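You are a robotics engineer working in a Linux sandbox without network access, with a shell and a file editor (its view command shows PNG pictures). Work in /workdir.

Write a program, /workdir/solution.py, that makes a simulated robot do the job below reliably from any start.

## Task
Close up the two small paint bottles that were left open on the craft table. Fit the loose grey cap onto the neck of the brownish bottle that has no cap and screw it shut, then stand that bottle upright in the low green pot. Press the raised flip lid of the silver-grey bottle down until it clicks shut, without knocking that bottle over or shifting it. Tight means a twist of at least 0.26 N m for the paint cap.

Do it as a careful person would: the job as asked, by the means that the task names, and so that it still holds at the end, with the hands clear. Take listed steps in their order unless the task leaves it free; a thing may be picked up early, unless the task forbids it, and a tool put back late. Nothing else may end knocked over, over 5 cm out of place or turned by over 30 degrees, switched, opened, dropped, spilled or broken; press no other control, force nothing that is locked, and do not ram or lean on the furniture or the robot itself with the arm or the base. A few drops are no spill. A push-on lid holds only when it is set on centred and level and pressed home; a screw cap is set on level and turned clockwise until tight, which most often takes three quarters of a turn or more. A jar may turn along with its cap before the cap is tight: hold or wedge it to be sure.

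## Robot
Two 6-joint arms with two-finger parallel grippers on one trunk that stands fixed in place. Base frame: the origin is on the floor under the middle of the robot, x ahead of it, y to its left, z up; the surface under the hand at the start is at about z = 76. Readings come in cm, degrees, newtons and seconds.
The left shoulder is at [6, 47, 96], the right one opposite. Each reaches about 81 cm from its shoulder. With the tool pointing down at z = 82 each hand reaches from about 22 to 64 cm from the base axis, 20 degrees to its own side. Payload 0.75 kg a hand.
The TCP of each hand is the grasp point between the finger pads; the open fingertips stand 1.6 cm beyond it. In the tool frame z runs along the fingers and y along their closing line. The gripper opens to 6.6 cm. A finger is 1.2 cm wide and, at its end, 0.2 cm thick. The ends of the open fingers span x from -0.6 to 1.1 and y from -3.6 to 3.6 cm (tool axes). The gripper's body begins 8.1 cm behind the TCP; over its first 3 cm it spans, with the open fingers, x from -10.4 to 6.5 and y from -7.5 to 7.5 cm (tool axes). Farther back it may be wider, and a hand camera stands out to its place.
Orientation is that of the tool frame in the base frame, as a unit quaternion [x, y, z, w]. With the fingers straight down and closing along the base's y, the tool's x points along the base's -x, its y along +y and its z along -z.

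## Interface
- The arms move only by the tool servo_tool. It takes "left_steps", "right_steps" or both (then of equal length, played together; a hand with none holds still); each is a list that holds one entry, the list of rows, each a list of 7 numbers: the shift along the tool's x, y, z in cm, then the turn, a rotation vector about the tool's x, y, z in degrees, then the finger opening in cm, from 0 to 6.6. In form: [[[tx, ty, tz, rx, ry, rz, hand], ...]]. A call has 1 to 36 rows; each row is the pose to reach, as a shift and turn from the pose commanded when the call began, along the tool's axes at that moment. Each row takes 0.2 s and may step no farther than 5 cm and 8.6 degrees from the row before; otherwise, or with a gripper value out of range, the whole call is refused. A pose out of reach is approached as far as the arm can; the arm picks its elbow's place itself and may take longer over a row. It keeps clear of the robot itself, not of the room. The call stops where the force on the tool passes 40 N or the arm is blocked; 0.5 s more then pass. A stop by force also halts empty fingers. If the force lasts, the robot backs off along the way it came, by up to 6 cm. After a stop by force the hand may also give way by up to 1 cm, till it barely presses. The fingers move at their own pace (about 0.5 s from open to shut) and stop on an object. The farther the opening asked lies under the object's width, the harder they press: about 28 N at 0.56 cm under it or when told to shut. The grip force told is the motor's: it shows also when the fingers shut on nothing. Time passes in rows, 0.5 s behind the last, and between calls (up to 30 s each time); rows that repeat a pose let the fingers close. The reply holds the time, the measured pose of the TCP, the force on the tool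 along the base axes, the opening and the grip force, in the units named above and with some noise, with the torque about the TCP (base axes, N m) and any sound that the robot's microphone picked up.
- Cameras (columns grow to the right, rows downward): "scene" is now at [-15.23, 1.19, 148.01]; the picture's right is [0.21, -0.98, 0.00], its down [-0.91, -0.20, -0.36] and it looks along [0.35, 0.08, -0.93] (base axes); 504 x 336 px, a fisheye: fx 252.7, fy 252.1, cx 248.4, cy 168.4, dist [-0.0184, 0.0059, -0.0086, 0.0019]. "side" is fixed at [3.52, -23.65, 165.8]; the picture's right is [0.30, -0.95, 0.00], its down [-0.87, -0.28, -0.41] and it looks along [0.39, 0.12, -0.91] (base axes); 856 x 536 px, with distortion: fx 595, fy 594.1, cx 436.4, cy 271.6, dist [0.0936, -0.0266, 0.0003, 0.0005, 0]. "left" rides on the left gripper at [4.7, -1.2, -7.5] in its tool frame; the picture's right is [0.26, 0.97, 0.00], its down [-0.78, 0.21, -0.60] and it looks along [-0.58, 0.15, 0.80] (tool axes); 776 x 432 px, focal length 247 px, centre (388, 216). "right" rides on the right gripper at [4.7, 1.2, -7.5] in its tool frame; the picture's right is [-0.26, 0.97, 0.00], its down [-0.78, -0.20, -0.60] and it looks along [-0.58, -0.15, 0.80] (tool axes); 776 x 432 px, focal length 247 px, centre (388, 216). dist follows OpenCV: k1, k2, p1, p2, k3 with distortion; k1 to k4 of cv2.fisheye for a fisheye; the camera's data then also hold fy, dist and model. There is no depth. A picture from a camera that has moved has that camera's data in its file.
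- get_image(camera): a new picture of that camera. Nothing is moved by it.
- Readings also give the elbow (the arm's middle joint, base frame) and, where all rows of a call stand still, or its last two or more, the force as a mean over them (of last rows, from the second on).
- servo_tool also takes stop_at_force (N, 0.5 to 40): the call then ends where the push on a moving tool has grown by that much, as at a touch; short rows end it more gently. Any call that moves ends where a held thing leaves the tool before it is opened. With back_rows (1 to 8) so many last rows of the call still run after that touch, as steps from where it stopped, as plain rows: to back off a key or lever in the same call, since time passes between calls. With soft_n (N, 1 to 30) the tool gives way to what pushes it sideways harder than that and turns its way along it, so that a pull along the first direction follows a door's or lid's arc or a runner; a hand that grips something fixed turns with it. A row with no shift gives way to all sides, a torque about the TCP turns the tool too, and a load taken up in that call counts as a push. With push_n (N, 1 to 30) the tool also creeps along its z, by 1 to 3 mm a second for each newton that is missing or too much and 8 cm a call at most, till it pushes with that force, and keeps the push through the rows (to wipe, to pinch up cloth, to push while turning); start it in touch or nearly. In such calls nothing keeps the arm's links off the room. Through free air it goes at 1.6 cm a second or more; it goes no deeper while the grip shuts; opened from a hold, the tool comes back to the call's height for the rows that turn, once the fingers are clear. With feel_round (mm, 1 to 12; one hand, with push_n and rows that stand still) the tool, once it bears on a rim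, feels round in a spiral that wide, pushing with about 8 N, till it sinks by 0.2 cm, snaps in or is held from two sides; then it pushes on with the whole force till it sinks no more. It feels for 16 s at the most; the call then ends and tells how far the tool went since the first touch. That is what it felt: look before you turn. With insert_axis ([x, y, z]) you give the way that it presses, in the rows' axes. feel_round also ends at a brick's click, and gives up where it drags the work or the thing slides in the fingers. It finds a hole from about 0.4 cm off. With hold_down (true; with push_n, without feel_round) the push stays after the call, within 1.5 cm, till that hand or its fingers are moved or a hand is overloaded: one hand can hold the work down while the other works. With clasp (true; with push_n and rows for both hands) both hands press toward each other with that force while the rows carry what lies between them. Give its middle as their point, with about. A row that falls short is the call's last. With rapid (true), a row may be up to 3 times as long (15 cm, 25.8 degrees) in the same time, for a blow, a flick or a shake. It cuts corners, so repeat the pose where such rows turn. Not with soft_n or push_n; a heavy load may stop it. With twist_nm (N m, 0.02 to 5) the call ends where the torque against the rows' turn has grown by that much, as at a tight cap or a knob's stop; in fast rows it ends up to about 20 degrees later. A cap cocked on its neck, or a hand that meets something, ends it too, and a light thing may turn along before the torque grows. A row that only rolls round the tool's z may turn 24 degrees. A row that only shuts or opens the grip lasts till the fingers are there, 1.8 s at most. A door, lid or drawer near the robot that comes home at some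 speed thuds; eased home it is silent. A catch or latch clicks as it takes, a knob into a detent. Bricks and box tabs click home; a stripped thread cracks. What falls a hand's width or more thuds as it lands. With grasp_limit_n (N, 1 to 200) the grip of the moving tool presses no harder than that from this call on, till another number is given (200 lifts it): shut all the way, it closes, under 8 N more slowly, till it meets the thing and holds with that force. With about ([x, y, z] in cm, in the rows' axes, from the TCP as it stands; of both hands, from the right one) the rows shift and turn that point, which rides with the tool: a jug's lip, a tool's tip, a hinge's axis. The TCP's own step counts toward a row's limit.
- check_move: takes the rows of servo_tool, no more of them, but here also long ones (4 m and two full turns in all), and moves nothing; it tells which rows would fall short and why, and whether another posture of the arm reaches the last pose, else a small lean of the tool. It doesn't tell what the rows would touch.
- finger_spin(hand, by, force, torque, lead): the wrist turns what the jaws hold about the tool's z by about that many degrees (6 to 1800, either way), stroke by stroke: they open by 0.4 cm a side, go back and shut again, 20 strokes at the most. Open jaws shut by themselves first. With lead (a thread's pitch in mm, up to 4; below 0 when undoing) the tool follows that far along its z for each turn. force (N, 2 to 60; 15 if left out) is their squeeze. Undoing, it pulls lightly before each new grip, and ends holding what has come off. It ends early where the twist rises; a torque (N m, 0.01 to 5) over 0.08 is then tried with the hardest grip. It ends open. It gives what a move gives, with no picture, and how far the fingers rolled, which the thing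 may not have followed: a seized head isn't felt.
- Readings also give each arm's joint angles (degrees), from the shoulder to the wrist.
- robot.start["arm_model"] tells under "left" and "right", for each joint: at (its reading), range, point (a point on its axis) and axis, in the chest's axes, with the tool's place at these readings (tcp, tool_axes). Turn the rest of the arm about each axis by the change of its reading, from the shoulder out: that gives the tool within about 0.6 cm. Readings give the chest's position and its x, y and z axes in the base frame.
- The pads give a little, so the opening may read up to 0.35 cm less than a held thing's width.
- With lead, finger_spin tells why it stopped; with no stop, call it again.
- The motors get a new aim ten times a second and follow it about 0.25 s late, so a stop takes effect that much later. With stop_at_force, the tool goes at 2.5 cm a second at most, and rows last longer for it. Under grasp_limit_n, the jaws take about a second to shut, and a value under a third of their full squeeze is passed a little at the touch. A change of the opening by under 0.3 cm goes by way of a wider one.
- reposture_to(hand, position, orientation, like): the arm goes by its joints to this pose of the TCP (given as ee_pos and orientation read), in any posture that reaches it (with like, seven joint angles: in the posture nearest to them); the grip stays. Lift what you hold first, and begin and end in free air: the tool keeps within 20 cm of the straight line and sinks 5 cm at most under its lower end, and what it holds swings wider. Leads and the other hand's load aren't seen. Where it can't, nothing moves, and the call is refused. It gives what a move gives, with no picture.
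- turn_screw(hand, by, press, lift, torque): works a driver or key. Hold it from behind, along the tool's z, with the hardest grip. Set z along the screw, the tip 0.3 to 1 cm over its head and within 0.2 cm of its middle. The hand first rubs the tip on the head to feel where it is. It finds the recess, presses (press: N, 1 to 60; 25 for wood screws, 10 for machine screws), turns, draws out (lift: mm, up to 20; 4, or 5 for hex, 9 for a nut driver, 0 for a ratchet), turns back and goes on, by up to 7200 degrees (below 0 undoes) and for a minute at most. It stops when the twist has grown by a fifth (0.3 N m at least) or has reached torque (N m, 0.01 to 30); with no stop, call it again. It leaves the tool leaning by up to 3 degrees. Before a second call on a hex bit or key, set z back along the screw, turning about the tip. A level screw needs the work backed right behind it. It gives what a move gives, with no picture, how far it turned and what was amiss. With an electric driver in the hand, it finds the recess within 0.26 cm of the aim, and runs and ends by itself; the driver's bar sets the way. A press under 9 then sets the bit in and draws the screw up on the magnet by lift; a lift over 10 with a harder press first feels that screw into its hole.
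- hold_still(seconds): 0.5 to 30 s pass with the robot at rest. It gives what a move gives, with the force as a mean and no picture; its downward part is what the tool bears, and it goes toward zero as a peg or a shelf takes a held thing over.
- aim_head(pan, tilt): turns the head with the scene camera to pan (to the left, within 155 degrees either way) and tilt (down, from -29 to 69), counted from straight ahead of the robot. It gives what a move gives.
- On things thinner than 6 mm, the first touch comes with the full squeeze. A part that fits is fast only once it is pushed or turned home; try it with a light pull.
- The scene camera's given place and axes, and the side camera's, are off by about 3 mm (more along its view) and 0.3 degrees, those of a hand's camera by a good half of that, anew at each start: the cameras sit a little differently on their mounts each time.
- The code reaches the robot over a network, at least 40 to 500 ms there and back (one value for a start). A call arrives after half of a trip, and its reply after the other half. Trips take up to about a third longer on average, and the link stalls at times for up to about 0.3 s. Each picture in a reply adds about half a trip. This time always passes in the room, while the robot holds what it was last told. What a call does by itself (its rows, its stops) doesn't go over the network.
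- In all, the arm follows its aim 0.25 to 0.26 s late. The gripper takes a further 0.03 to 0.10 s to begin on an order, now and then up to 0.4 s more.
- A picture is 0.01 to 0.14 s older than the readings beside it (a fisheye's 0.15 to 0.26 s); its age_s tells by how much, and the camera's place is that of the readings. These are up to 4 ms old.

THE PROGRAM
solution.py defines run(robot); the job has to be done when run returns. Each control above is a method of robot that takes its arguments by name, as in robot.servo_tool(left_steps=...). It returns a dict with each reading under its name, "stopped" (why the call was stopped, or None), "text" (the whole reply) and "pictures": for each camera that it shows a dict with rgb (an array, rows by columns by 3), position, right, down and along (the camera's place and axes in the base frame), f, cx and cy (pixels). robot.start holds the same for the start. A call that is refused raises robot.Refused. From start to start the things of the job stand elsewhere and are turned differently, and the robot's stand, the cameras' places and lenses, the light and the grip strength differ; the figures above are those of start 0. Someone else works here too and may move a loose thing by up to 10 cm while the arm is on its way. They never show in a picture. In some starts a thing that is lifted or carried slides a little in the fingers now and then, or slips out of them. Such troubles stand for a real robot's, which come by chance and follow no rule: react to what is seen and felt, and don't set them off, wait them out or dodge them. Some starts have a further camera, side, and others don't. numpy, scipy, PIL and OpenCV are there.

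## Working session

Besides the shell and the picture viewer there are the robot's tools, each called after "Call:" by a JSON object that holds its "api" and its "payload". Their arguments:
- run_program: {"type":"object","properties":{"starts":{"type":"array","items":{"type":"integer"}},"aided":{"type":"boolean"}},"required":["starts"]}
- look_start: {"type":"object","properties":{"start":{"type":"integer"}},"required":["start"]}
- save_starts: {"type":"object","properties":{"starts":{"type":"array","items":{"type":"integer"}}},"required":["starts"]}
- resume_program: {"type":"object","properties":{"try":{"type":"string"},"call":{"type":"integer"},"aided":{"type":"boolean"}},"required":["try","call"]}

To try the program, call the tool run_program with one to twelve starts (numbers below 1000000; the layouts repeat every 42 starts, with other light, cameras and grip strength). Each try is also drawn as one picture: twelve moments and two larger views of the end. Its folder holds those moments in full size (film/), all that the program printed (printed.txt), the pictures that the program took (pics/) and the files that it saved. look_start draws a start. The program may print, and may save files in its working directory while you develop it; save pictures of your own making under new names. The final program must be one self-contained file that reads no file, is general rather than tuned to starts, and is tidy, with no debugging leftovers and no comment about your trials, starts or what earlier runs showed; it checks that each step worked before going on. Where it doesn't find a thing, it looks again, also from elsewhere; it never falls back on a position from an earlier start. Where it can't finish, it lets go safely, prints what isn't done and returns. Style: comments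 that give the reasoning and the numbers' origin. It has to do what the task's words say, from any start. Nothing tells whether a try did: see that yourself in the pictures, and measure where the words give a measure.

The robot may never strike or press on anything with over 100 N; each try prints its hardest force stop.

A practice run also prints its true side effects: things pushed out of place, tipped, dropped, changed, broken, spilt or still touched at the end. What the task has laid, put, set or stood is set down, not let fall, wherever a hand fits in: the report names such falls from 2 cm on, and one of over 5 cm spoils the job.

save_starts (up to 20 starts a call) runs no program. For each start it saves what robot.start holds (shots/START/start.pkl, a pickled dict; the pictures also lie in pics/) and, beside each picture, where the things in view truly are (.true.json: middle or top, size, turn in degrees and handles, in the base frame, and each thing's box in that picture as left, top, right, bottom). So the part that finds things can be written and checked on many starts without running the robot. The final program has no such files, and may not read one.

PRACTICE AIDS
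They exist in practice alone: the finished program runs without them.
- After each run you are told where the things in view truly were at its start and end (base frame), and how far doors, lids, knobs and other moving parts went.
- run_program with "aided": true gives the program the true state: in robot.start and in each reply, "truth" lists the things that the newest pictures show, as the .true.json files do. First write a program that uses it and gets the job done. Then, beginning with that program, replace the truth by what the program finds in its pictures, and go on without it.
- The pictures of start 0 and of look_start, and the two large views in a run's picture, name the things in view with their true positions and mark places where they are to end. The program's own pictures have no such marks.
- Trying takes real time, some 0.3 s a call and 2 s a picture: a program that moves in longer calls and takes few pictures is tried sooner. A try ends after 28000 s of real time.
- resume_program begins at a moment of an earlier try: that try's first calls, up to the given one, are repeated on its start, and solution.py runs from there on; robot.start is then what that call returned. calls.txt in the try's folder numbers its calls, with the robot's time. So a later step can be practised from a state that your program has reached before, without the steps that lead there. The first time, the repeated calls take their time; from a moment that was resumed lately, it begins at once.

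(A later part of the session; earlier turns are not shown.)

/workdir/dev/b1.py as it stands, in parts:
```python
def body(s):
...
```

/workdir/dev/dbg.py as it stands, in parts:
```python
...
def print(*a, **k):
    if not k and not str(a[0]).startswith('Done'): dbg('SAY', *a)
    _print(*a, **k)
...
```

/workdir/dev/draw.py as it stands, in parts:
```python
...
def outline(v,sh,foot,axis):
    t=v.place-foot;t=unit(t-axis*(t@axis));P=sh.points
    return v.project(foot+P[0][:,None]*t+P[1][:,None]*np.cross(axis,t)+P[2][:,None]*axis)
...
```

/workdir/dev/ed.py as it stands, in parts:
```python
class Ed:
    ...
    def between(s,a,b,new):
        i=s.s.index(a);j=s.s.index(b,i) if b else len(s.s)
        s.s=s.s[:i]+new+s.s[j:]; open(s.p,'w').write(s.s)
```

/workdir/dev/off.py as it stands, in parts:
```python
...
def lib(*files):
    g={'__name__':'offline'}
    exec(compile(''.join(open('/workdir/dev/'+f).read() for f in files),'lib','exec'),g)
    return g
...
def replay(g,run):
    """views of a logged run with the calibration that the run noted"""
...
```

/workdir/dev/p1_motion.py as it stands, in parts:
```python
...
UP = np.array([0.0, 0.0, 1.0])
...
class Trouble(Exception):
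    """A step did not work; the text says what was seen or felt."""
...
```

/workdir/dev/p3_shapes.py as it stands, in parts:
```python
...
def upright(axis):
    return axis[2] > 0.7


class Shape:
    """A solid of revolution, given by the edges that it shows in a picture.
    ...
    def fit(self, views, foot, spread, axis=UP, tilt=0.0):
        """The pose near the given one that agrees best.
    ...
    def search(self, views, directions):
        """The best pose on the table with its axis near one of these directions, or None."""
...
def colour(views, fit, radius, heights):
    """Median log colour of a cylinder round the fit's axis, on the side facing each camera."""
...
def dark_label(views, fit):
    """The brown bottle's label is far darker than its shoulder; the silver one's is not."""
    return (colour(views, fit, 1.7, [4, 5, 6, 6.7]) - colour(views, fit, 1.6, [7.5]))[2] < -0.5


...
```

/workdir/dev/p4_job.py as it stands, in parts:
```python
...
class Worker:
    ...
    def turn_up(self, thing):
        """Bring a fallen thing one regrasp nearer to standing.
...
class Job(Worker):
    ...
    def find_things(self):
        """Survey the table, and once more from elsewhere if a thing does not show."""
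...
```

```bash
cd /workdir && sed -n 330,640p dev/p4_job.py; cat dev/dbg.py; cat dev/ed.py
```

```text
        foot = thing.resting(spot, way[-1] @ self.seat[1])
        over = foot - way[-1] @ self.seat[0] + 3 * UP
        right.move(hover(grasp, axes), pace=1.5)
        right.move(above(over, CLEAR), first, 1.5)
        right.move(over, pace=1.5)
        for turned in others:
            right.swing(over, turned)
        self.put_down(foot, way[-1], look=False)

    def put_back(self):
        if self.loaded():
            foot, now = self.at[self.load], self.load_pose()[0]
            lift = self.hurdle(self.load, now, foot) + 2.0
            self.bring(above(now, lift), within=0.5)
            self.bring(above(foot, lift), self.grasp_axes)
            self.put_down(foot, self.grasp_axes, look=False)

    def let_go(self):
        """Put the load back where it came from and park both hands, as far as that goes."""
        for action in (self.put_back, lambda: self.park(self.right), lambda: self.park(self.left)):
            try:
                action()
            except Trouble as trouble:
                print(f"While letting go: {trouble}")
        self.load = None


# ---------------------------------------------------------------- the job

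ON_NECK = 8.05          # height of a tight cap's lower edge; a loose one sits 0.35 cm higher
OVER_NECK = BROWN.height + 2.0
POT_FLOOR = 0.4
TIGHT = 0.26            # N m, from the task
ATTEMPTS = 5


def is_tight(twists):
    """Whether the twists felt, one for each 3 degrees, show the cap to be tight.

    The wrist's friction wanders by 0.05 N m, so the mean of the last three has to be twice that
    over the mark. In a weak grip the bottle turns along at about that twist; after 60 degrees
    of this, the highest single one decides.
    """
    felt = max(twists) if len(twists) > 20 else sum(twists[-3:]) / 3
    return felt >= TIGHT + 0.1


class Job(Worker):
    def __init__(self, robot):
        super().__init__(robot)
        self.surveyed = False   # whether self.at can be trusted
        self.bottles = [BROWN]  # what the brown bottle may look like by now
        self.turned = 0.0       # how far the cap has run on its thread
        self.cap_grip = 0.0     # the hand's azimuth as it made the cap tight
        self.clicked = []       # the azimuth of the flip lid's hinge, each time that it clicked

    def attempt(self, step):
        """Do a step; after trouble let go, look at the whole table again and start it anew."""
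        for _ in range(ATTEMPTS):
            try:
                if not self.surveyed:
                    self.find_things()
                step()
                return True
            except Trouble as trouble:
                print(f"Trouble: {trouble}")
                self.surveyed = False
                self.let_go()
        return False

    # ------------------------------------------------------------ finding

    def find_things(self):
        """Survey the table, and once more from elsewhere if a thing does not show."""
        for _ in range(2):
            views = self.survey()
            found = [self.find(views, [POT]), self.find(views, [SILVER]),
                     self.find(views, self.bottles, may_lie=True)]
            if found[-1] is CAPPED:
                self.forget(CAP)
            else:
                found.append(self.find(views, [CAP], may_lie=True))
            if all(found):
                break
        self.surveyed = True

    def find(self, views, shapes, may_lie=False):
        """Note and return that one of a thing's shapes which shows best, or None."""
        best, kind = None, None
        for directions in [[UP], [heading(a) for a in range(0, 360, 12)]][:1 + may_lie]:
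            for shape in shapes:
                fit = shape.search(views, directions)
                if fit and best_of([best, fit]) is fit:
                    best, kind = fit, shape
            if best and best.score > SURE:
                break
        self.forget(*shapes)
        if best:
            self.note(kind, *(cap_pose(views, best) if kind is CAP else best[:2]))
        return kind

    def forget(self, *things):
        for thing in things:
            self.at.pop(thing, None)
            self.fallen.pop(thing, None)

    def stand_up_fallen(self):
        """A cap on its head takes the most regrasps: one to fetch it and two to tip it."""
        for _ in range(4):
            if not self.fallen:
                return
            self.turn_up(next(iter(self.fallen)))
            self.find_things()
        raise Trouble("what has fallen does not get upright")

    # ------------------------------------------------------------ the screw cap

    def cap_bottle(self):
        self.stand_up_fallen()
        bottle = CAPPED if CAPPED in self.at else BROWN
        spot = self.free_spot(bottle, WORK_SPOT, self.holding_balls)
        if apart(self.at[bottle], spot) > 2.0:
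            self.shift(bottle, spot)
        if bottle is BROWN:
            self.fetch_cap_near()
        self.park(self.right)
        self.hold(bottle)
        # Within 50 degrees of this azimuth the right hand's camera and motor clear the left hand.
        facing = self.left.bearing(self.at[bottle])
        if bottle is BROWN:
            top = self.at[CAP] + GRASP_HEIGHT[CAP] * UP
            self.pick(CAP, self.roomy_axes(CAP, [top], self.fan(top, [90])))
            self.set_cap_on(tool_axes(facing + 40))
        else:
            self.pick(CAPPED, tool_axes(facing + 40))
        self.load = None
        self.screw_cap(facing + 50, facing - 48)
        self.cap_grip = azimuth_of(-self.right.pose()[1][:, 0])
        cap = self.release_cap(facing + 50)
        self.bottles = [CAPPED]
        self.forget(BROWN, CAP)
        self.at[CAPPED] = cap - ON_NECK * UP
        self.park(self.right)
        self.park(self.left)

    def fetch_cap_near(self):
        """The cap has to be gripped from straight above; move it to where that can be done."""
        top = self.at[CAP] + GRASP_HEIGHT[CAP] * UP
        if not any(self.room_at(CAP, [top], axes) > 0.5 for axes in self.fan(top, [90])):
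            self.shift(CAP, self.free_spot(
                CAP, SPARE_SPOT, lambda spot: hand_balls([spot + 2 * UP], self.fan(spot, [70])[0])))

    def set_cap_on(self, axes):
        """Set the cap in the right hand on the neck.

        It fits with 1 mm of play and then sinks by 1 cm. As the push builds up, the soft arm
        slides 3 mm outward, so it aims that much short; later tries aim 2 mm round that point.
        """
        right = self.right
        self.bring(self.at[CAP] + 1.8 * UP, within=0.4)
        self.bring(self.at[CAP] + OVER_NECK * UP, pace=2.0)
        self.bottles, self.turned = [BROWN, CAPPED], 0.0
        for aside in [0.0, 0.0] + [0.2 * heading(azimuth) for azimuth in (0, 120, 240)]:
            # From 3 cm away one picture shows both the cap and the neck, so errors cancel.
            self.bring(self.at[BROWN] + OVER_NECK * UP - 3.0 * axes[:, 0], axes, 2.0)
            view = self.check_load()
            self.at[BROWN] = self.refit(view, OPENING, self.at[BROWN], [0.5, 0.5, 0.15]).foot
            mouth = self.at[BROWN] + BROWN.height * UP
            aim = mouth + aside - 0.3 * heading(right.bearing(mouth))
            self.bring(aim + 1.6 * UP, axes)
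            self.bring(aim + 0.5 * UP, axes, 0.5, 0.2)
            for push in ({"push_n": 4}, {"push_n": 8, "feel_round": 6}):
                right.rows(np.zeros((15, 6)), **push)
                cap = self.load_pose()[0]
                if mouth[2] - cap[2] > 0.45 and apart(cap, mouth) < 1.2 and self.loaded():
                    right.ease_off()
                    return
            right.ease_off()
            self.bring(above(cap, OVER_NECK), pace=0.5, within=0.5)
            # The search may have tipped the bottle by a few degrees; let go, it stands up again.
            self.left.open(BODY_GAP + 1)
            self.close_on(self.left, BROWN, BODY_GAP)
        raise Trouble("the cap does not sink onto the neck")

    def screw_cap(self, first, last):
        """Turn the gripped cap in strokes between two azimuths until it is tight.

        A light push makes the hand follow the thread, or it would lift the cap's own flip lid.
        """
        right = self.right
        idle = [0.05]   # the wrist's friction, felt again after each stroke that runs freely
        twists = []
        for _ in range(12):
            if right.gap() > CAP_GAP + 0.05:    # a pad lies on that lid's tab, 1 mm proud
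                self.regrip_cap(first - 55)
            stroke = right.roll_to(last)
            if twists or right.roll(stroke, 5, twist_nm=0.2, push_n=4):
                while right.roll_to(last) > 0 and not is_tight(twists) and len(twists) < 60:
                    right.roll(3, 1.5, push_n=4)
                    twists.append(right.twist() - np.mean(idle))
            else:
                idle.append(right.twist())
            self.turned += stroke - right.roll_to(last)
            if is_tight(twists):
                if self.turned > 180:
                    return
                # Stiff well short of three quarters of a turn, it sits cocked: back it off.
                right.roll(right.roll_to(first), 5, push_n=4)
                self.turned, twists = 0.0, []
            self.regrip_cap(first)
        raise Trouble("the cap does not get tight")

    def release_cap(self, azimuth):
        """Let go and roll to the azimuth, well over the left fingers; returns the cap's foot."""
        right, place = self.right, self.right.pose()[0]
        right.open(5.5)
        right.move(place + 1.5 * UP, pace=0.8)
        right.roll(right.roll_to(azimuth), 20)
        return self.refit(self.look(right), CAP, place - GRASP_HEIGHT[CAP] * UP, 0.5).foot

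    def regrip_cap(self, azimuth):
        grasp = self.release_cap(azimuth) + (GRASP_HEIGHT[CAP] + 0.2) * UP
        self.right.move(grasp, tool_axes(azimuth), 0.6, within=0.12)
        self.close_on(self.right, CAP, CAP_GAP)

    # ------------------------------------------------------------ the pot

    def stand_in_pot(self):
        """Carry the bottle by its tight cap, since the fingers do not fit into the pot with it."""
        self.stand_up_fallen()
        ends = np.array([self.at[CAPPED], self.at[POT] + 2 * UP]) + GRASP_HEIGHT[CAPPED] * UP
        off_tab = [tool_axes(self.cap_grip), tool_axes(self.cap_grip + 180)]
        axes = self.roomy_axes(CAPPED, ends, off_tab + self.fan(ends[1], (90, 75, 60)))
        if apart(*ends) > 2.0:
            self.pick(CAPPED, axes)
            self.carry(self.at[POT], axes)
            self.sight(self.right, POT, POT_FROM_ABOVE)
            self.bring(self.at[POT] + (POT.height + 1.3) * UP, axes, within=0.25)
            self.put_down(self.at[POT] + POT_FLOOR * UP, axes)
        else:
            self.right.move(hover(ends[0], axes), axes)
        view, pot = self.sight(self.right, POT, POT_FROM_ABOVE)
        bottle = self.refit(view, CAPPED, self.at[CAPPED], 0.5, UP, 4.0)
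        if apart(bottle.foot, pot) > 2.0 or bottle.axis[2] < np.cos(np.radians(8)):
            raise Trouble("the bottle does not stand upright in the pot")
        self.park(self.right)

    # ------------------------------------------------------------ the flip lid

    def shut_lid(self):
        if not self.lid_is_shut():
            self.press_lid()
            if not self.lid_is_shut():
                raise Trouble("the flip lid has not clicked shut")
        self.park(self.right)

    def look_at_lid(self, shape):
        """A sighting of the silver bottle by the right hand, from the side and above."""
        top = self.at[SILVER] + ON_NECK * UP
        axes = tool_axes(self.right.bearing(top), 45)
        self.right.move(top - 13 * axes[:, 2], axes)
        return self.sight(self.right, SILVER, shape)

    def lid_is_shut(self):
        """Whether the lid has clicked and lies flat, with no hand on the bottle."""
        return bool(self.clicked) and lid_pose([self.look_at_lid(SILVER)], self.clicked)[1] < 15

    def press_lid(self):
        """While the left hand holds the bottle, shut fingers sweep the lid over and press it."""
        right = self.right
        azimuth, _ = lid_pose(self.hold(SILVER) + [self.look_at_lid(COLLAR)])
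        foot = self.at[SILVER]
        # The fingertips go down behind the hinge, across 1.3 cm over the shut lid's height, and
        # on to its front half, where a push has most leverage on the catch.
        way = [foot + behind * heading(azimuth) + height * UP
               for behind, height in [(3.4, 15.5), (3.4, 11.6), (0.0, 11.6), (-0.7, 11.0)]]
        axes = self.roomy_axes(SILVER, np.array(way[1::2]) + 1.2 * UP, self.fan(foot, (55, 45, 35)))
        tip = axes @ [0.5, 0.0, TIP]
        right.shut()
        clicks = self.link.clicks
        for point, pace in zip(way, (2.0, 1.0, 0.4, 0.3)):
            right.move(point - tip, axes, pace, 0.25)
        for depth in np.arange(0.4, 1.7, 0.2):
            if self.link.clicks == clicks:
                right.move(way[-1] - depth * UP - tip, axes, 0.2)
        if self.link.clicks > clicks:
            self.clicked.append(azimuth)
        right.move(above(way[-1], CLEAR) - tip, axes, 1.0)
        right.open()
        self.park(self.left)


def run(robot):
    job = Job(robot)
    capped = job.attempt(job.cap_bottle)
    done = {"screwing the cap on the brown bottle": capped,
            "standing that bottle in the green pot": capped and job.attempt(job.stand_in_pot),
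            "shutting the silver bottle's flip lid": job.attempt(job.shut_lid)}
    for step in done:
        print("Done:" if done[step] else "NOT done:", step)


# ======== development wrapper
import pickle as _pk, time as _tm, traceback as _tb
np.set_printoptions(precision=2, suppress=True, linewidth=200)
_LOG = []
_TXT = open('dbg.txt', 'w')
_TRUE = {}
def dbg(*a):
    print(*[round(float(x), 2) if isinstance(x, (float, np.floating)) else x for x in a], file=_TXT, flush=True)
def _truth(T):
    o = {}
    for t in T or []:
        n = t['name']
        if n == 'water pot' and 'centre' in t: o['pot'] = t
        elif n == 'silver paint bottle': o['silver'] = t
        elif n == 'silver bottle flip lid': o['lid'] = t
        elif n == 'stone taupe paint bottle': o['brown'] = t
        elif n == 'stone taupe bottle flip lid': o['caplid'] = t
    for t in T or []:
        if t['name'] == 'paint cap' and 'caplid' in o and np.linalg.norm(np.array(t['centre']) - o['caplid']['centre']) < 2.5: o['cap'] = t
    if 'caplid' in o: o['caplid'] = {'now': round(o['caplid']['now'])}
    o = {k: [b for a, b in t.items() if a in ('centre', 'yaw', 'tilt', 'now')] for k, t in o.items()}
    new = {k: v for k, v in o.items() if _TRUE.get(k) != v}
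    _TRUE.update(o)
    return ' '.join(f'{k}={v}' for k, v in new.items()).replace(', ', ',')
class _Spy:
    def __init__(s, robot):
        s._r = robot; s.start = robot.start; s.Refused = robot.Refused; s.n = 0
        _LOG.append(('start', {}, {k: v for k, v in robot.start.items() if k != 'pictures'}))
        dbg('START', _truth(robot.start.get('truth')))
    def __getattr__(s, name):
        def f(**kw):
            r = getattr(s._r, name)(**kw); s.n += 1
            _LOG.append((name, kw, r))
            if name != 'get_image':
                h = kw.get('hand') or ('left' if 'left_steps' in kw else 'right')
                extra = {k: v for k, v in r.items() if k not in s.start and 'allow a turn' not in k and k != 'truth' and 'mean force' not in k and 'stopped' not in k}
                if 't' in r:
                    dbg(f'  #{s.n}', h[0], 'p', r[h + '_ee_pos'], 'q6', r[h + '_joint angles'][6], 'F', r[h + '_ft_force'], 'Tz', r[h + '_wrist_torque'][2], 'g', r[h + '_finger_gap'], r[h + '_gripper_force'], {k: v for k, v in kw.items() if 'steps' not in k} or '', (r['stopped'] or '')[28:100], extra or '', _truth(r.get('truth')))
                else: dbg(f'  #{s.n}', name, r['text'])
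            else: dbg(f'  #{s.n} pic', kw['camera'], _truth(r.get('truth')))
            return {k: v for k, v in r.items() if k != 'truth'}
        return f
def note(key, val): _LOG.append(('note', key, val))
_fit = Shape.fit
def _fit2(s, views, place, spread, axis=UP, tilt=0.0):
    r = _fit(s, views, place, spread, axis, tilt)
    dbg('FIT', s.name, len(views), r[0], 'd', r[0] - place, *(['lean', np.degrees(r[1][:2])] if tilt else []), 'score', r[2])
    note('fit', (s.name, len(views), place, spread, axis, tilt, tuple(r), dict(_TRUE)))
    return r
Shape.fit = _fit2
_follow = Arm.follow
def _follow2(s, path):
    p0 = s.pose()[0]; _follow(s, path); p = s.forward(path[-1])[0]
    note('miss', (s.side, p - p0, s.pose()[0] - p, path[-1], s.joints() + s.offset - path[-1]))
Arm.follow = _follow2
_cal = calibrate
def calibrate(arms, views):
    r = _cal(arms, views); c = [x for a in arms for x in (a.offset, a.mount)]
    dbg('CAL', r, *c); note('calib', c)
    return r
def _trace(name):
    f = getattr(Job, name)
    def g(s, *a, **k):
        dbg('>>', name, *[getattr(x, 'name', getattr(x, 'side', '')) for x in a]); note('tag', name)
        try: return f(s, *a, **k)
        except Trouble as e: dbg('!!', name, e); raise
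    setattr(Job, name, g)
for _n in ('find_things', 'turn_up', 'carry', 'park', 'hold', 'pick', 'put_down', 'shift', 'cap_bottle', 'set_cap_on', 'screw_cap', 'stand_in_pot', 'shut_lid', 'let_go'):
    if hasattr(Job, _n): _trace(_n)
_lp = lid_pose
def lid_pose(*s):
    r = _lp(*s); dbg('LID', *r); return r
_print = print
def print(*a, **k):
    if not k and not str(a[0]).startswith('Done'): dbg('SAY', *a)
    _print(*a, **k)
_run = run
def run(robot):
    t = _tm.process_time()
    try: _run(_Spy(robot))
    except Exception: print(_tb.format_exc()[-200:]); dbg(_tb.format_exc())
    dbg('cpu', _tm.process_time() - t)
    _pk.dump(_LOG, open('log.pkl', 'wb'))
class Ed:
    def __init__(s,p): s.p='/workdir/dev/'+p; s.s=open(s.p).read()
    def __call__(s,a,b):
        assert s.s.count(a)==1,(s.s.count(a),a)
        s.s=s.s.replace(a,b); open(s.p,'w').write(s.s)
    def between(s,a,b,new):
        i=s.s.index(a);j=s.s.index(b,i) if b else len(s.s)
        s.s=s.s[:i]+new+s.s[j:]; open(s.p,'w').write(s.s)
```

View /workdir/start0/pics/000_side.png

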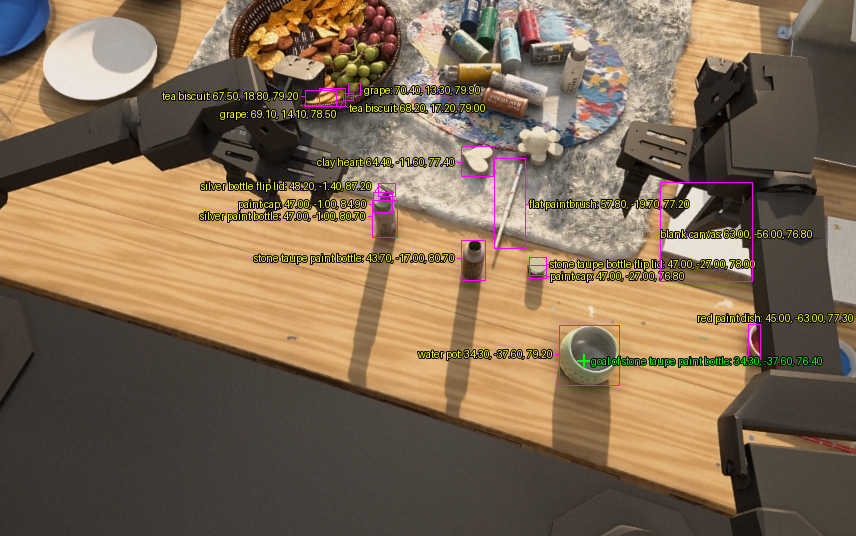

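```bash
cd /workdir && ls; ls dev; ls tries 2>/dev/null | tail -20; cat dev/rep.sh; cat dev/brief.sh; cat dev/fault.py
```

```text
__pycache__
dev
dev_bak_035
pics
runs
shots
solution.py
start0
_fault.py
_res.py
b1.py
b2.py
ba0.py
ba1.py
ba2.py
ba_004_start0.pkl
brief.sh
caplid.py
common.py
dbg.py
design.py
draw.py
ed.py
fault.py
fault_lib.py
lib0.py
miss.py
mk.sh
mont.py
moved.py
off.py
old
p1_motion.py
p2_camera.py
p3_shapes.py
p4_job.py
rep.sh
res.py
seton.py
show.py
sights.py
sum.py
sysid.py
tight.py
x1.py
x2.py
x3.py
x4.py
x5.py
x6.py
x_common.py
cd /workdir; date; python dev/sum.py runs/$1_*; python dev/moved.py runs/$1_*; python dev/tight.py runs/$1_* | awk '{printf "%s %s n=%d %s; ", substr($1,10),$2,NF-3,$NF}'; echo; grep -h -E "^LID|^cpu" runs/$1_*/dbg.txt | tr '\n' ' '
# brief.sh RUN FROM_REGEX NLINES : log without the surveys' moves
awk "/$2/,0" /workdir/runs/$1/dbg.txt | grep -v -E "FIT .* 20 .*score (0.[012]|0.3[0-4]?$|-)" | awk '/>> find_things/{s=1} /^FIT/{s=0} !(s&&!/=\[/)' | grep -v -E "^>> (park|let_go)|^SAY|^  #[0-9]+ l |pic (left|right) *$" | sed 's/q6.*Tz [-0-9.]* //; s/  */ /g' | cut -c1-170 | head -$3
# fault.py "{start: [faults]}" -> builds solution.py with them
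import sys,glob,json,os
F=eval(sys.argv[1]);out=[]
for n,f in F.items():
    T=[t for p in glob.glob(f'/workdir/shots/{n%42}/**/*.true.json',recursive=True) for t in (lambda j:j if isinstance(j,list) else j['things'])(json.load(open(p))) if t['name']=='water pot' and 'centre' in t]
    out.append((T[0]['centre'],f))
open('/workdir/dev/_fault.py','w').write(open('/workdir/dev/fault_lib.py').read()+f'_FAULTS = {out!r}\n')
os.system('sh /workdir/dev/mk.sh _fault.py');print(out)
```

```bash
cd /workdir && cat dev/off.py; echo ------; cat dev/draw.py; echo -----; cat dev/sum.py; echo ----; cat dev/moved.py; echo ----; cat dev/tight.py; ls runs | tr '\n' ' '; nproc; free -g
```

```text
import sys,os
os.environ['OMP_NUM_THREADS']='1'
sys.path.insert(0,'/workdir/dev')
from common import *
def lib(*files):
    g={'__name__':'offline'}
    exec(compile(''.join(open('/workdir/dev/'+f).read() for f in files),'lib','exec'),g)
    return g
class FakeRobot:
    def __init__(s,start): s.start=start
def replay(g,run):
    """views of a logged run with the calibration that the run noted"""
    Lg=log(run); link=g['Link'](FakeRobot(Lg[0][2])); arms={s:g['Arm'](link,s) for s in('left','right')}
    cal=[l[2] for l in Lg if l[0]=='note' and l[1]=='calib']
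    if cal: arms['left'].offset,arms['left'].mount,arms['right'].offset,arms['right'].mount=map(np.array,cal[-1])
    V={};n=0;tag=''
    for name,kw,r in Lg[1:]:
        if name=='note':
            if kw=='tag': tag=r
            continue
        n+=1
        if name=='get_image':
            c=kw['camera']
            if c in arms: v=V[n]=g['View'](r['pictures'][c],arms[c]); v.truth=r.get('truth'); v.n=n; v.tag=tag
        elif 't' in r: link.readings=r
    return arms,V
------
# draw.py RUN n ...  : picture n with the outlines of the fits that were made on it -> /tmp/m.png
import sys
sys.path.insert(0,'/workdir/dev')
from sights import *
def outline(v,sh,foot,axis):
    t=v.place-foot;t=unit(t-axis*(t@axis));P=sh.points
    return v.project(foot+P[0][:,None]*t+P[1][:,None]*np.cross(axis,t)+P[2][:,None]*axis)
def crop(v,items,half=75,k=3,label=''):
    P=[outline(v,*i) for i in items];c=P[-1].mean(0).astype(int)
    im=cv2.getRectSubPix(v.rgb[...,::-1].copy(),(2*half+1,2*half+1),(float(c[0]),float(c[1])));im=cv2.resize(im,None,fx=k,fy=k,interpolation=cv2.INTER_CUBIC)
    for p,col in zip(P,[(0,0,255),(255,0,0),(0,255,0)]):
        for x in (p-c+half+.5)*k-.5: cv2.circle(im,tuple(np.rint(x).astype(int).tolist()),1,col,-1)
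    cv2.putText(im,label,(3,14),0,.5,(0,255,0),1)
    return im
def sheet(ims,cols):
    while len(ims)%cols: ims.append(ims[0]*0)
    cv2.imwrite('/tmp/m.png',np.vstack([np.hstack(ims[i:i+cols]) for i in range(0,len(ims),cols)]))
if __name__=='__main__':
    ims=[]
    for a in sys.argv[1:]:
        if 'start' in a: S=list(sights(a));run=a;continue
        s=[x for x in S if x[1].n==int(a)]
        ims.append(crop(s[0][1],[(sh,r[6][0],r[6][1]) for t,v,sh,r in s],label=run+' #'+a))
    sheet(ims,min(3,len(ims)))
-----
# one line per try: troubles, lowest fit scores, in-hand slides, things that jumped
import sys,re,os
for run in sys.argv[1:]:
    if not os.path.exists(run+'/dbg.txt'): continue
    L=open(run+'/dbg.txt').read().split('\n');out=[];n=0;low={}
    for l in L:
        m=re.match(r'  #(\d+)',l)
        if m: n=int(m[1])
        if l.startswith('!!') and not(out and out[-1].startswith(f'#{n} !!')): out.append(f'#{n} '+l[:110])
        m=re.match(r"FIT (.*?) 1 \[.*?\] d \[(.*?)\](?: lean \[(.*?)\])? score (.*)",l)
        if m:
            d=max(abs(float(x)) for x in m[2].split());le=max(abs(float(x)) for x in (m[3] or '0').split())
            if d>(.3 if m[3] else .8) or le>4 or float(m[4])<.42: out.append(f'#{n} {m[1]} d={d} lean={le} s={m[4]}')
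        if 'Error' in l or l.startswith('SAY'): out.append(l[:150])
    print(os.path.basename(run),n,' | '.join(out))
----
import sys,re,os,ast,numpy as np
for run in sys.argv[1:]:
    if not os.path.exists(run+'/dbg.txt'): continue
    last={};g=6.6;out=[];pg=6.6
    for l in open(run+'/dbg.txt'):
        m=re.match(r'  #\d+ r .* g (\S+) ',l)
        if m: pg,g=g,float(m[1])
        for k,v in re.findall(r'(\w+)=\[(\[.*?\])',l):
            p=np.array(ast.literal_eval(v))
            if k in last and np.linalg.norm(p-last[k])>1.0 and g>4 and k!='lid': out.append(f'{l.split()[0]} {k} {last[k]}->{p}')
            last[k]=p
    if out: print(os.path.basename(run),' | '.join(out))
----
import sys,re
sys.path.insert(0,'/workdir/dev')
from common import *
def yaws(T):
    b=[t for t in T if t['name']=='stone taupe paint bottle']
    if not b: return None
    c=[t for t in T if t['name']=='paint cap' and np.hypot(*(np.array(t['centre'])-b[0]['centre'])[:2])<1]
    return (c[0]['yaw'],b[0]['yaw']) if c else None
for run in sys.argv[1:]:
    run=os.path.basename(run);tag='';out=[];on=False;y0=None;idle=[]
    for name,kw,r in log(run)[1:]:
        if name=='note':
            if kw=='tag': tag=r
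            continue
        y=yaws(r.get('truth') or [])
        if 'push_n' in kw and tag=='set_cap_on': y0=y or y0
        if tag in('screw_cap','tighten') and 't' in r:
            if r['stopped']: on=True
            if on and r['right_finger_gap']<3:
                out.append(f"{r['right_wrist_torque'][2]:.2f}"[1:]+(f"/{(y0[0]-y0[1]-y[0]+y[1]-180)%360+180:.0f}/{(y0[1]-y[1]+180)%360-180:.0f}" if y else ''));G=r['left_gripper_force'],r['right_gripper_force']
    print(run,G,' '.join(out))
003_start0 004_start0 004_start1 004_start2 005_start0 006_start0 006_start3 007_start0 008_start0 009_start0 010_start0 011_start0 012_start0 013_start0 013_start1 014_start0 014_start1 015_start2 015_start3 015_start4 015_start5 017_start14 018_start6 018_start7 018_start8 018_start9 019_start10 019_start11 019_start12 019_start13 019_start14 019_start15 020_start6 021_start6 022_start16 022_start17 022_start18 022_start19 022_start20 022_start21 023_start22 023_start23 024_start22 024_start24 024_start25 024_start26 025_start27 025_start28 025_start29 025_start30 025_start31 025_start32 026_start27 026_start29 026_start33 026_start34 026_start35 026_start36 027_start37 027_start38 027_start39 028_start27 029_start27 030_start27 031_start38 032_start27 033_start27 034_start38 035_start36 035_start37 035_start38 035_start39 036_start36 036_start37 036_start38 036_start5 2
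               total        used        free      shared  buff/cache   available
Mem:               3           0           2           0           0           3
Swap:              0           0           0
```

```bash
cd /workdir && cat > /tmp/capcol.py <<'EOF'
import sys
sys.path.insert(0,'/workdir/dev')
from off import *
g=lib('p1_motion.py','p2_camera.py','p3_shapes.py')
np.set_printoptions(precision=2,suppress=True)
for run in sys.argv[1:]:
    arms,V=replay(g,run)
    views=[V[k] for k in sorted(V)[:20]]
    CAP=g['CAP'];out=[]
    def rec(views,fit):
        c=g['colour'](views,fit,1.4,[0.6,1.1,1.6]); out.append(f"{fit.foot[:2].round(0)} s{fit.score:.2f} rb{c[0]-c[2]:.2f} m{c.mean():.1f}"); return True
    CAP.coloured=rec; g['FOUND']=0.2
    CAP.search(views,[g['UP']])
    print(run,' | '.join(out),flush=True)
    del V,views
EOF
time python /tmp/capcol.py 025_start27 025_start28 025_start29 025_start30 025_start31 025_start32 026_start33 026_start34 026_start35 035_start36 035_start37 035_start38 035_start39 036_start5
```

```text
025_start27 [ 47. -27.] s0.65 rb0.34 m4.4 | [ 62. -13.] s0.31 rb0.10 m4.7 | [46. -1.] s0.24 rb0.29 m4.2
025_start28 [ 47. -22.] s0.63 rb0.43 m4.4 | [ 44. -57.] s0.30 rb0.69 m4.6 | [47.  4.] s0.23 rb0.39 m4.2 | [63. -8.] s0.26 rb0.18 m4.6
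025_start29 [ 47. -23.] s0.59 rb0.31 m4.4 | [ 43. -58.] s0.30 rb0.59 m4.5 | [46. -8.] s0.27 rb0.62 m3.6 | [63. -9.] s0.27 rb0.10 m4.6 | [47.  4.] s0.21 rb0.28 m4.2
025_start30 [ 47. -23.] s0.66 rb0.37 m4.5 | [ 44. -58.] s0.25 rb0.35 m5.0 | [47.  4.] s0.24 rb0.27 m4.4 | [63. -8.] s0.28 rb0.11 m4.8 | [47. -5.] s0.23 rb0.60 m4.0
025_start31 [ 47. -23.] s0.61 rb0.33 m4.3 | [ 43. -58.] s0.31 rb0.49 m4.6 | [47.  3.] s0.23 rb0.32 m4.3 | [63. -9.] s0.28 rb0.14 m4.6
025_start32 [ 48. -17.] s0.64 rb0.46 m4.4 | [ 45. -52.] s0.32 rb0.67 m4.6 | [47.  9.] s0.23 rb0.38 m4.4 | [45. -4.] s0.28 rb0.69 m3.8 | [63. -3.] s0.24 rb0.22 m4.8
026_start33 [ 47. -27.] s0.62 rb0.43 m4.4 | [47. -1.] s0.23 rb0.35 m4.2 | [ 63. -13.] s0.29 rb0.15 m4.7 | [ 46. -12.] s0.21 rb0.69 m3.7
026_start34 [ 46. -22.] s0.64 rb0.41 m4.3 | [ 43. -57.] s0.30 rb0.66 m4.5 | [62. -8.] s0.28 rb0.12 m4.6 | [46.  4.] s0.24 rb0.37 m4.3 | [45. -4.] s0.23 rb0.64 m3.8
026_start35 [ 46. -22.] s0.63 rb0.40 m4.5 | [ 43. -58.] s0.25 rb0.58 m4.8 | [62. -8.] s0.29 rb0.10 m4.8 | [ 47. -10.] s0.23 rb0.60 m4.0 | [46.  4.] s0.22 rb0.33 m4.4
035_start36 [ 47. -21.] s0.65 rb0.36 m4.3 | [ 45. -56.] s0.29 rb0.53 m4.5 | [47.  5.] s0.22 rb0.32 m4.3 | [63. -7.] s0.26 rb0.11 m4.7 | [45. -5.] s0.21 rb0.55 m3.9
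035_start37 [ 52. -21.] s0.64 rb0.41 m4.3 | [ 49. -57.] s0.27 rb0.70 m4.6 | [49. -7.] s0.22 rb0.69 m3.8 | [ 24. -35.] s0.21 rb0.64 m4.5
035_start38 [ 46. -22.] s0.64 rb0.38 m4.5 | [ 43. -57.] s0.23 rb0.50 m4.8 | [46.  4.] s0.24 rb0.34 m4.4 | [ 45. -57.] s0.21 rb0.44 m5.0 | [62. -8.] s0.26 rb0.14 m4.7
035_start39 [ 47. -22.] s0.64 rb0.38 m4.3 | [ 44. -57.] s0.26 rb0.62 m4.5 | [47.  4.] s0.24 rb0.35 m4.2 | [63. -8.] s0.26 rb0.15 m4.5
036_start5 [ 47. -21.] s0.64 rb0.37 m4.4 | [ 44. -57.] s0.22 rb0.46 m4.8 | [63. -7.] s0.28 rb0.06 m4.7 | [46. -6.] s0.22 rb0.68 m3.9 | [47.  5.] s0.23 rb0.28 m4.3
real	1m0.086s
user	0m56.101s
sys	0m5.938s
```

```bash
cd /workdir && cat > /tmp/e1.py <<'EOF'
import sys; sys.path.insert(0,'/workdir/dev')
from ed import Ed
e=Ed('p3_shapes.py')
e('''    near half.
    """

    def __init__(self, name, radius, height, sides, rings, coloured=None):''',
'''    near half.
    coloured: a test of colour, to tell it from other things of the same outline.
    """

    def __init__(self, name, radius, height, sides, rings, coloured=lambda views, fit: True):''')
e('''        return met / np.maximum(seen, 0.5 * np.sqrt(len(views)))''',
'''        # A pose that is hardly in sight must not win on the strength of a few points.
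        return met / np.maximum(seen, 0.5 * np.sqrt(len(views)))''')
e.between('def dark_label','def lid_pose','''def dark_label(views, fit):
    """The brown bottle's label is far darker than its shoulder; the silver one's is not.

    On a lying bottle the light falls on the label, so there the outline alone has to do.
    """
    contrast = colour(views, fit, 1.7, [4, 5, 6, 6.7]) - colour(views, fit, 1.6, [7.5])
    return contrast[2] < -0.5 or not upright(fit.axis)


def green_wall(views, fit):
    """In the warm light off the wood, only green things show about as much green as red."""
    red, green, _ = colour(views, fit, 3.9, [4.5, 5.5])
    return green - red > -0.1


# Sizes as measured on the things. Both bottles are of one make, and the loose cap is like the
# silver bottle's: a screw collar with a flip lid.
BODY, FOOT, LABEL = (1.7, 0.2, 7.4), (1.65, 0.1, "near"), (1.7, 7.2, "near")
NECK, MOUTH = (1.05, 8.0, 9.4), (1.0, 9.4, "top")
ON_NECK, HINGE = 8.05, 9.7      # heights of a tight cap's lower edge and of its lid's hinge
COLLAR_RINGS = [FOOT, (1.4, ON_NECK, "near"), (1.4, HINGE, "near")]
BROWN = Shape("brown bottle", 1.7, 9.4, [BODY, NECK], [FOOT, LABEL, MOUTH], dark_label)
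CAPPED = Shape("capped bottle", 1.7, 10.4, [BODY, (1.4, 8.1, 10.2)],
               [FOOT, LABEL, (1.4, ON_NECK, "near"), (1.36, 10.28, "top")], dark_label)
SILVER = Shape("silver bottle", 2.0, 13.0, [BODY, (1.4, 8.1, HINGE)], COLLAR_RINGS,
               lambda views, fit: not dark_label(views, fit))
CAP = Shape("cap", 1.5, 2.3, [(1.4, 0.0, 2.2)], [(1.4, 0.0, "near"), (1.36, 2.23, "top")])
LID = Shape("flip lid", 1.4, 0.6, [], [(1.36, 0.27, "top"), (1.36, -0.27, "near")])
POT = Shape("green pot", 4.3, 6.4, [], [(3.4, 6.55, "top")], green_wall)
# The edges of the same things that count from close by, or while a hand hides the body.
POT_FROM_ABOVE = Shape("green pot", 4.3, 6.4, [],
                       [(3.25, 6.45, "near"), (3.6, 6.4, "near"), (4.15, 3.0, "near")])
OPENING = Shape("bottle's neck", 1.7, 9.4, [NECK], [LABEL, MOUTH])
COLLAR = Shape("silver bottle", 1.7, HINGE, [(1.4, 8.1, HINGE)], COLLAR_RINGS)


''')
e('''Fit = namedtuple("Fit", "foot axis score")
''','''Fit = namedtuple("Fit", "foot axis score")
IN_REACH = (24, 64), (-60, 22)      # x and y of the part of the table that the hands reach
# A thing's own outline agrees by 0.5 to 0.7, less where part of it is hidden. Clutter comes to
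# 0.3 somewhere on the table, but hardly just where the thing is expected.
SURE, FOUND, STILL_THERE = 0.5, 0.4, 0.3
''')
e('''    # The hinge lies 9.7 cm high and 1.47 cm off the axis; the lid is 0.56 cm thick.
    middles = 9.7 * UP''','''    # The hinge lies 1.47 cm off the bottle's axis, and the lid is 0.56 cm thick.
    middles = HINGE * UP''')

e=Ed('p4_job.py')
e('''ON_NECK = 8.05          # height of a tight cap's lower edge; a loose one sits 0.35 cm higher
OVER_NECK = BROWN.height + 2.0
POT_FLOOR = 0.4
TIGHT = 0.26            # N m, from the task
ATTEMPTS = 5
''','''OVER_NECK = BROWN.height + 2.0      # a cap carried this high clears the neck even if it slides
POT_FLOOR = 0.4                     # thickness of the pot's bottom
TIGHT = 0.26                        # N m, from the task
ATTEMPTS = 5                        # for each of the three steps
''')
e('''            if found[-1] is CAPPED:
''','''            if found[-1] is CAPPED or self.bottles == [CAPPED]:
''')
e('''            if not self.fallen:
                return
            self.turn_up(next(iter(self.fallen)))
            self.find_things()
        raise Trouble("what has fallen does not get upright")''','''            if self.fallen:
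                self.turn_up(next(iter(self.fallen)))
                self.find_things()
        if self.fallen:
            raise Trouble("what has fallen does not get upright")''')
EOF
python /tmp/e1.py; awk 'length>100{print FILENAME":"FNR": "$0}' dev/p[1-4]*.py; cat dev/fault_lib.py
```

```text
dev/p1_motion.py:146:         """Play rows of servo_tool, by default with the present opening; returns why they stopped."""
dev/p2_camera.py:180:         slopes = np.stack([ray_misses(origins + d[:, :3], lines + np.cross(np.radians(d[:, 3:]), lines))
dev/p4_job.py:227:         """Where the TCP goes; on what has fallen, so low that the fingertips just miss the table."""


# ======== practice-only faults
_F = {'drop': None, 'left': []}
_rows = Arm.rows
def _rows2(s, rows, openings=None, **o):
    if _F['drop'] is not None and s.side == 'right' and len(rows) > 5:
        k = int((len(rows) - 3) * _F['drop']); _F['drop'] = None
        rows = list(rows) + [rows[-1]] * 6
        openings = [0.0] * k + [4.5] * (len(rows) - k - 1) + [4.5]
        r = _rows(s, rows, openings, **o); raise Trouble('test: dropped')
    return _rows(s, rows, openings, **o)
Arm.rows = _rows2
def _once(name):
    for f in _F['left']:
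        if f[0] == name:
            _F['left'].remove(f); return f
_bring = Worker.bring
def _bring2(s, foot, axes=None, *a, **k):
    if apart(foot, s.load_pose()[0]) > 5:
        f = _once('drop ' + s.load.name)
        if f:
            if len(f) > 2:    # tip the hand first, so that the thing lands on its side
                p, ax = s.right.pose(); p = p + (foot - s.load_pose()[0]) * f[1]
                s.right.move(p + f[3] * UP, turn(f[2]) @ ax); s.right.rows(np.zeros((5, 6)), 6.0); s.load = None
                raise Trouble('test: dropped')
            _F['drop'] = f[1]
            try: return _bring(s, foot, axes, *a, **k)
            finally: s.load = None
    return _bring(s, foot, axes, *a, **k)
Worker.bring = _bring2
_find = Job.find_things
def _find2(s):
    _find(s)
    f = _once('moved')
    if f: s.at[globals()[f[1]]] = s.at[globals()[f[1]]] + np.array([*f[2], 0])
Job.find_things = _find2
_cp = cap_pose
def cap_pose(views, fit):
    foot, axis = _cp(views, fit); dbg('CAPPOSE', foot, axis)
    if ('invert',) in _F['left']:
        if upright(-axis): _once('invert')
        else: return foot + CAP.height * axis, -axis
    return foot, axis
_pd = Worker.put_down
def _pd2(s, foot, *a, **k):
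    if s.load is CAPPED and apart(foot, s.at[POT]) < 1 and _once('drop in pot'):
        s.right.rows(np.zeros((5, 6)), 6.0); s.load = None
        raise Trouble('test: dropped')
    return _pd(s, foot, *a, **k)
Worker.put_down = _pd2
_init = Job.__init__
def _init2(s, robot):
    _init(s, robot)
    key = tuple(np.round(robot.start['left_ee_pos'] + robot.start['right_ee_pos']))
    T = [t for t in robot.start.get('truth', []) if t['name'] == 'water pot' and 'centre' in t][0]
    _F['left'] = list(min(_FAULTS, key=lambda f: apart(f[0], T['centre']))[1])
Job.__init__ = _init2
```

```bash
cd /workdir && cat > /tmp/col2.py <<'EOF'
import sys
sys.path.insert(0,'/workdir/dev')
from off import *
g=lib('p1_motion.py','p2_camera.py','p3_shapes.py')
np.set_printoptions(precision=2,suppress=True)
col=g['colour']
for run in sys.argv[1:]:
    arms,V=replay(g,run)
    views=[V[k] for k in sorted(V)[:20]]
    g['FOUND']=0.3
    out=[]
    def recp(views,fit):
        c=col(views,fit,3.9,[4.5,5.5]); out.append(f"P{fit.foot[:2].round(0)} s{fit.score:.2f} gr{c[1]-c[0]:.2f}"); return True
    def mk(n):
        def rec(views,fit):
            c=col(views, fit, 1.7, [4, 5, 6, 6.7]) - col(views, fit, 1.6, [7.5]); out.append(f"{n}{fit.foot[1].round(0)} s{fit.score:.2f} c{c[2]:.2f}"); return True
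        return rec
    g['POT'].coloured=recp;g['BROWN'].coloured=mk('B');g['SILVER'].coloured=mk('S')
    for s in ('POT','BROWN','SILVER'): g[s].search(views,[g['UP']])
    print(run,' | '.join(out),flush=True)
    del V,views
EOF
time python /tmp/col2.py 022_start16 022_start17 022_start18 022_start19 022_start20 022_start21 024_start24 024_start25 025_start27 025_start28 025_start29 025_start30 025_start31 025_start32 026_start33 026_start34 026_start35 035_start36 035_start37 035_start38 035_start39 036_start5
```

```text
022_start16 P[ 36. -24.] s0.73 gr0.03 | B-2.0 s0.60 c-0.82 | B10.0 s0.41 c-0.25 | S10.0 s0.62 c-0.28 | S-2.0 s0.48 c-0.95
022_start17 P[ 41. -45.] s0.68 gr0.01 | B-6.0 s0.61 c-0.75 | B4.0 s0.41 c-0.29 | S4.0 s0.63 c-0.32 | S-6.0 s0.47 c-1.06
022_start18 P[ 45. -39.] s0.70 gr0.04 | B-0.0 s0.60 c-0.81 | B9.0 s0.43 c-0.19 | S9.0 s0.65 c-0.26 | S-0.0 s0.47 c-0.96
022_start19 P[ 42. -27.] s0.71 gr0.05 | B-14.0 s0.50 c-0.91 | B-1.0 s0.41 c-0.21 | S-1.0 s0.60 c-0.21 | S-14.0 s0.41 c-1.06
022_start20 P[ 39. -42.] s0.75 gr-0.05 | B-5.0 s0.60 c-0.95 | B4.0 s0.41 c-0.25 | S4.0 s0.60 c-0.25 | S-5.0 s0.46 c-1.09
022_start21 P[ 37. -21.] s0.72 gr-0.02 | B-7.0 s0.56 c-0.71 | B9.0 s0.40 c-0.24 | S9.0 s0.58 c-0.28 | S-7.0 s0.45 c-1.04
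024_start24 P[ 39. -36.] s0.73 gr0.02 | P[63. 20.] s0.30 gr-0.21 | B-10.0 s0.54 c-0.73 | B-1.0 s0.45 c-0.26 | S-1.0 s0.65 c-0.24 | S-10.0 s0.44 c-1.01
024_start25 P[ 46. -41.] s0.66 gr0.06 | P[64. 22.] s0.30 gr-0.14 | B-8.0 s0.53 c-0.80 | B4.0 s0.41 c-0.23 | S4.0 s0.61 c-0.28 | S-8.0 s0.44 c-0.96
025_start27 P[ 37. -46.] s0.75 gr0.05 | B-14.0 s0.58 c-0.94 | B-1.0 s0.43 c-0.23 | S-1.0 s0.66 c-0.25 | S-14.0 s0.45 c-1.11
025_start28 P[ 34. -33.] s0.73 gr-0.02 | B-9.0 s0.54 c-0.88 | B4.0 s0.40 c-0.28 | S4.0 s0.62 c-0.30 | S-9.0 s0.41 c-1.14
025_start29 P[ 39. -32.] s0.70 gr0.01 | P[63. 22.] s0.31 gr-0.12 | B-8.0 s0.50 c-0.69 | B3.0 s0.38 c-0.30 | S3.0 s0.58 c-0.31 | S-8.0 s0.42 c-0.94
025_start30 P[ 43. -41.] s0.70 gr0.01 | B-5.0 s0.56 c-0.82 | B3.0 s0.41 c-0.21 | S4.0 s0.62 c-0.27 | S-5.0 s0.45 c-0.97
025_start31 P[ 42. -35.] s0.71 gr0.04 | P[63. 22.] s0.35 gr-0.22 | B-13.0 s0.59 c-0.90 | B3.0 s0.41 c-0.26 | S3.0 s0.65 c-0.28 | S-13.0 s0.43 c-1.10
025_start32 P[ 45. -28.] s0.67 gr0.00 | B-3.0 s0.59 c-0.65 | B9.0 s0.38 c-0.25 | S9.0 s0.60 c-0.31 | S-3.0 s0.45 c-0.90
026_start33 P[ 40. -41.] s0.73 gr0.02 | B-12.0 s0.47 c-0.78 | B-1.0 s0.39 c-0.29 | S-1.0 s0.59 c-0.29 | S-12.0 s0.36 c-0.97
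026_start34 P[ 45. -35.] s0.71 gr0.02 | B-4.0 s0.56 c-0.82 | B4.0 s0.40 c-0.21 | S4.0 s0.61 c-0.24 | S-4.0 s0.42 c-0.93
026_start35 P[ 38. -38.] s0.69 gr0.00 | B-10.0 s0.55 c-0.96 | B4.0 s0.44 c-0.16 | S4.0 s0.61 c-0.20 | S-10.0 s0.42 c-1.05
035_start36 P[ 40. -34.] s0.72 gr0.02 | P[62. 22.] s0.31 gr-0.17 | B-5.0 s0.60 c-0.93 | B5.0 s0.43 c-0.22 | S5.0 s0.62 c-0.25 | S-5.0 s0.45 c-1.11
035_start37 P[ 41. -30.] s0.73 gr-0.02 | B-7.0 s0.61 c-0.94 | B5.0 s0.43 c-0.25 | S5.0 s0.63 c-0.25 | S-7.0 s0.43 c-1.09
035_start38 P[ 40. -38.] s0.73 gr0.01 | B-6.0 s0.56 c-0.90 | B4.0 s0.42 c-0.26 | S4.0 s0.61 c-0.29 | S-6.0 s0.44 c-1.13
035_start39 P[ 40. -39.] s0.75 gr-0.02 | B-8.0 s0.59 c-0.96 | B4.0 s0.43 c-0.20 | S4.0 s0.63 c-0.28 | S-8.0 s0.44 c-1.06
036_start5 P[ 43. -42.] s0.70 gr0.07 | B-6.0 s0.56 c-0.87 | B5.0 s0.41 c-0.25 | S5.0 s0.59 c-0.24 | S-6.0 s0.43 c-1.01
real	3m24.117s
user	3m21.992s
sys	0m10.291s
```

```bash
cd /workdir && cat > /tmp/col3.py <<'EOF'
import sys
sys.path.insert(0,'/workdir/dev')
from off import *
g=lib('p1_motion.py','p2_camera.py','p3_shapes.py')
np.set_printoptions(precision=2,suppress=True)
col=g['colour']
for run in sys.argv[1:]:
    arms,V=replay(g,run)
    views=[V[k] for k in sorted(V)[:20]]
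    g['FOUND']=0.2
    out=[]
    f=g['POT'].search(views,[g['UP']]);c=col(views,f,3.9,[4.5,5.5])-col(views,f,6.0,[0]);out.append(f'pot gr {c[1]-c[0]:.2f}')
    for s in ('BROWN','CAP'):
        f=g[s].search(views,[g['heading'](a) for a in range(0,360,12)])
        out.append(f'{s} {f and (f.foot.round(0),round(float(f.score),2))}')
    print(run,' | '.join(out),flush=True)
    del V,views
EOF
(python /tmp/col3.py 022_start20 025_start29 026_start33 > /tmp/a.txt &  python /tmp/col3.py 025_start32 035_start37 025_start31 > /tmp/b.txt; wait); cat /tmp/a.txt /tmp/b.txt
```

```text
022_start20 pot gr 0.19 | BROWN (array([ 57., -51.,  78.]), 0.25) | CAP (array([ 48., -21.,  78.]), 0.34)
025_start29 pot gr 0.23 | BROWN (array([ 57., -52.,  79.]), 0.29) | CAP (array([ 56., -59.,  77.]), 0.29)
026_start33 pot gr 0.24 | BROWN (array([ 57., -55.,  78.]), 0.27) | CAP (array([ 47., -28.,  77.]), 0.3)
025_start32 pot gr 0.22 | BROWN (array([ 35., -55.,  77.]), 0.35) | CAP (array([ 48., -16.,  78.]), 0.33)
035_start37 pot gr 0.22 | BROWN (array([ 39., -56.,  78.]), 0.28) | CAP (array([ 24., -49.,  78.]), 0.37)
025_start31 pot gr 0.21 | BROWN (array([ 57., -52.,  79.]), 0.28) | CAP (array([ 48., -22.,  77.]), 0.33)
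```

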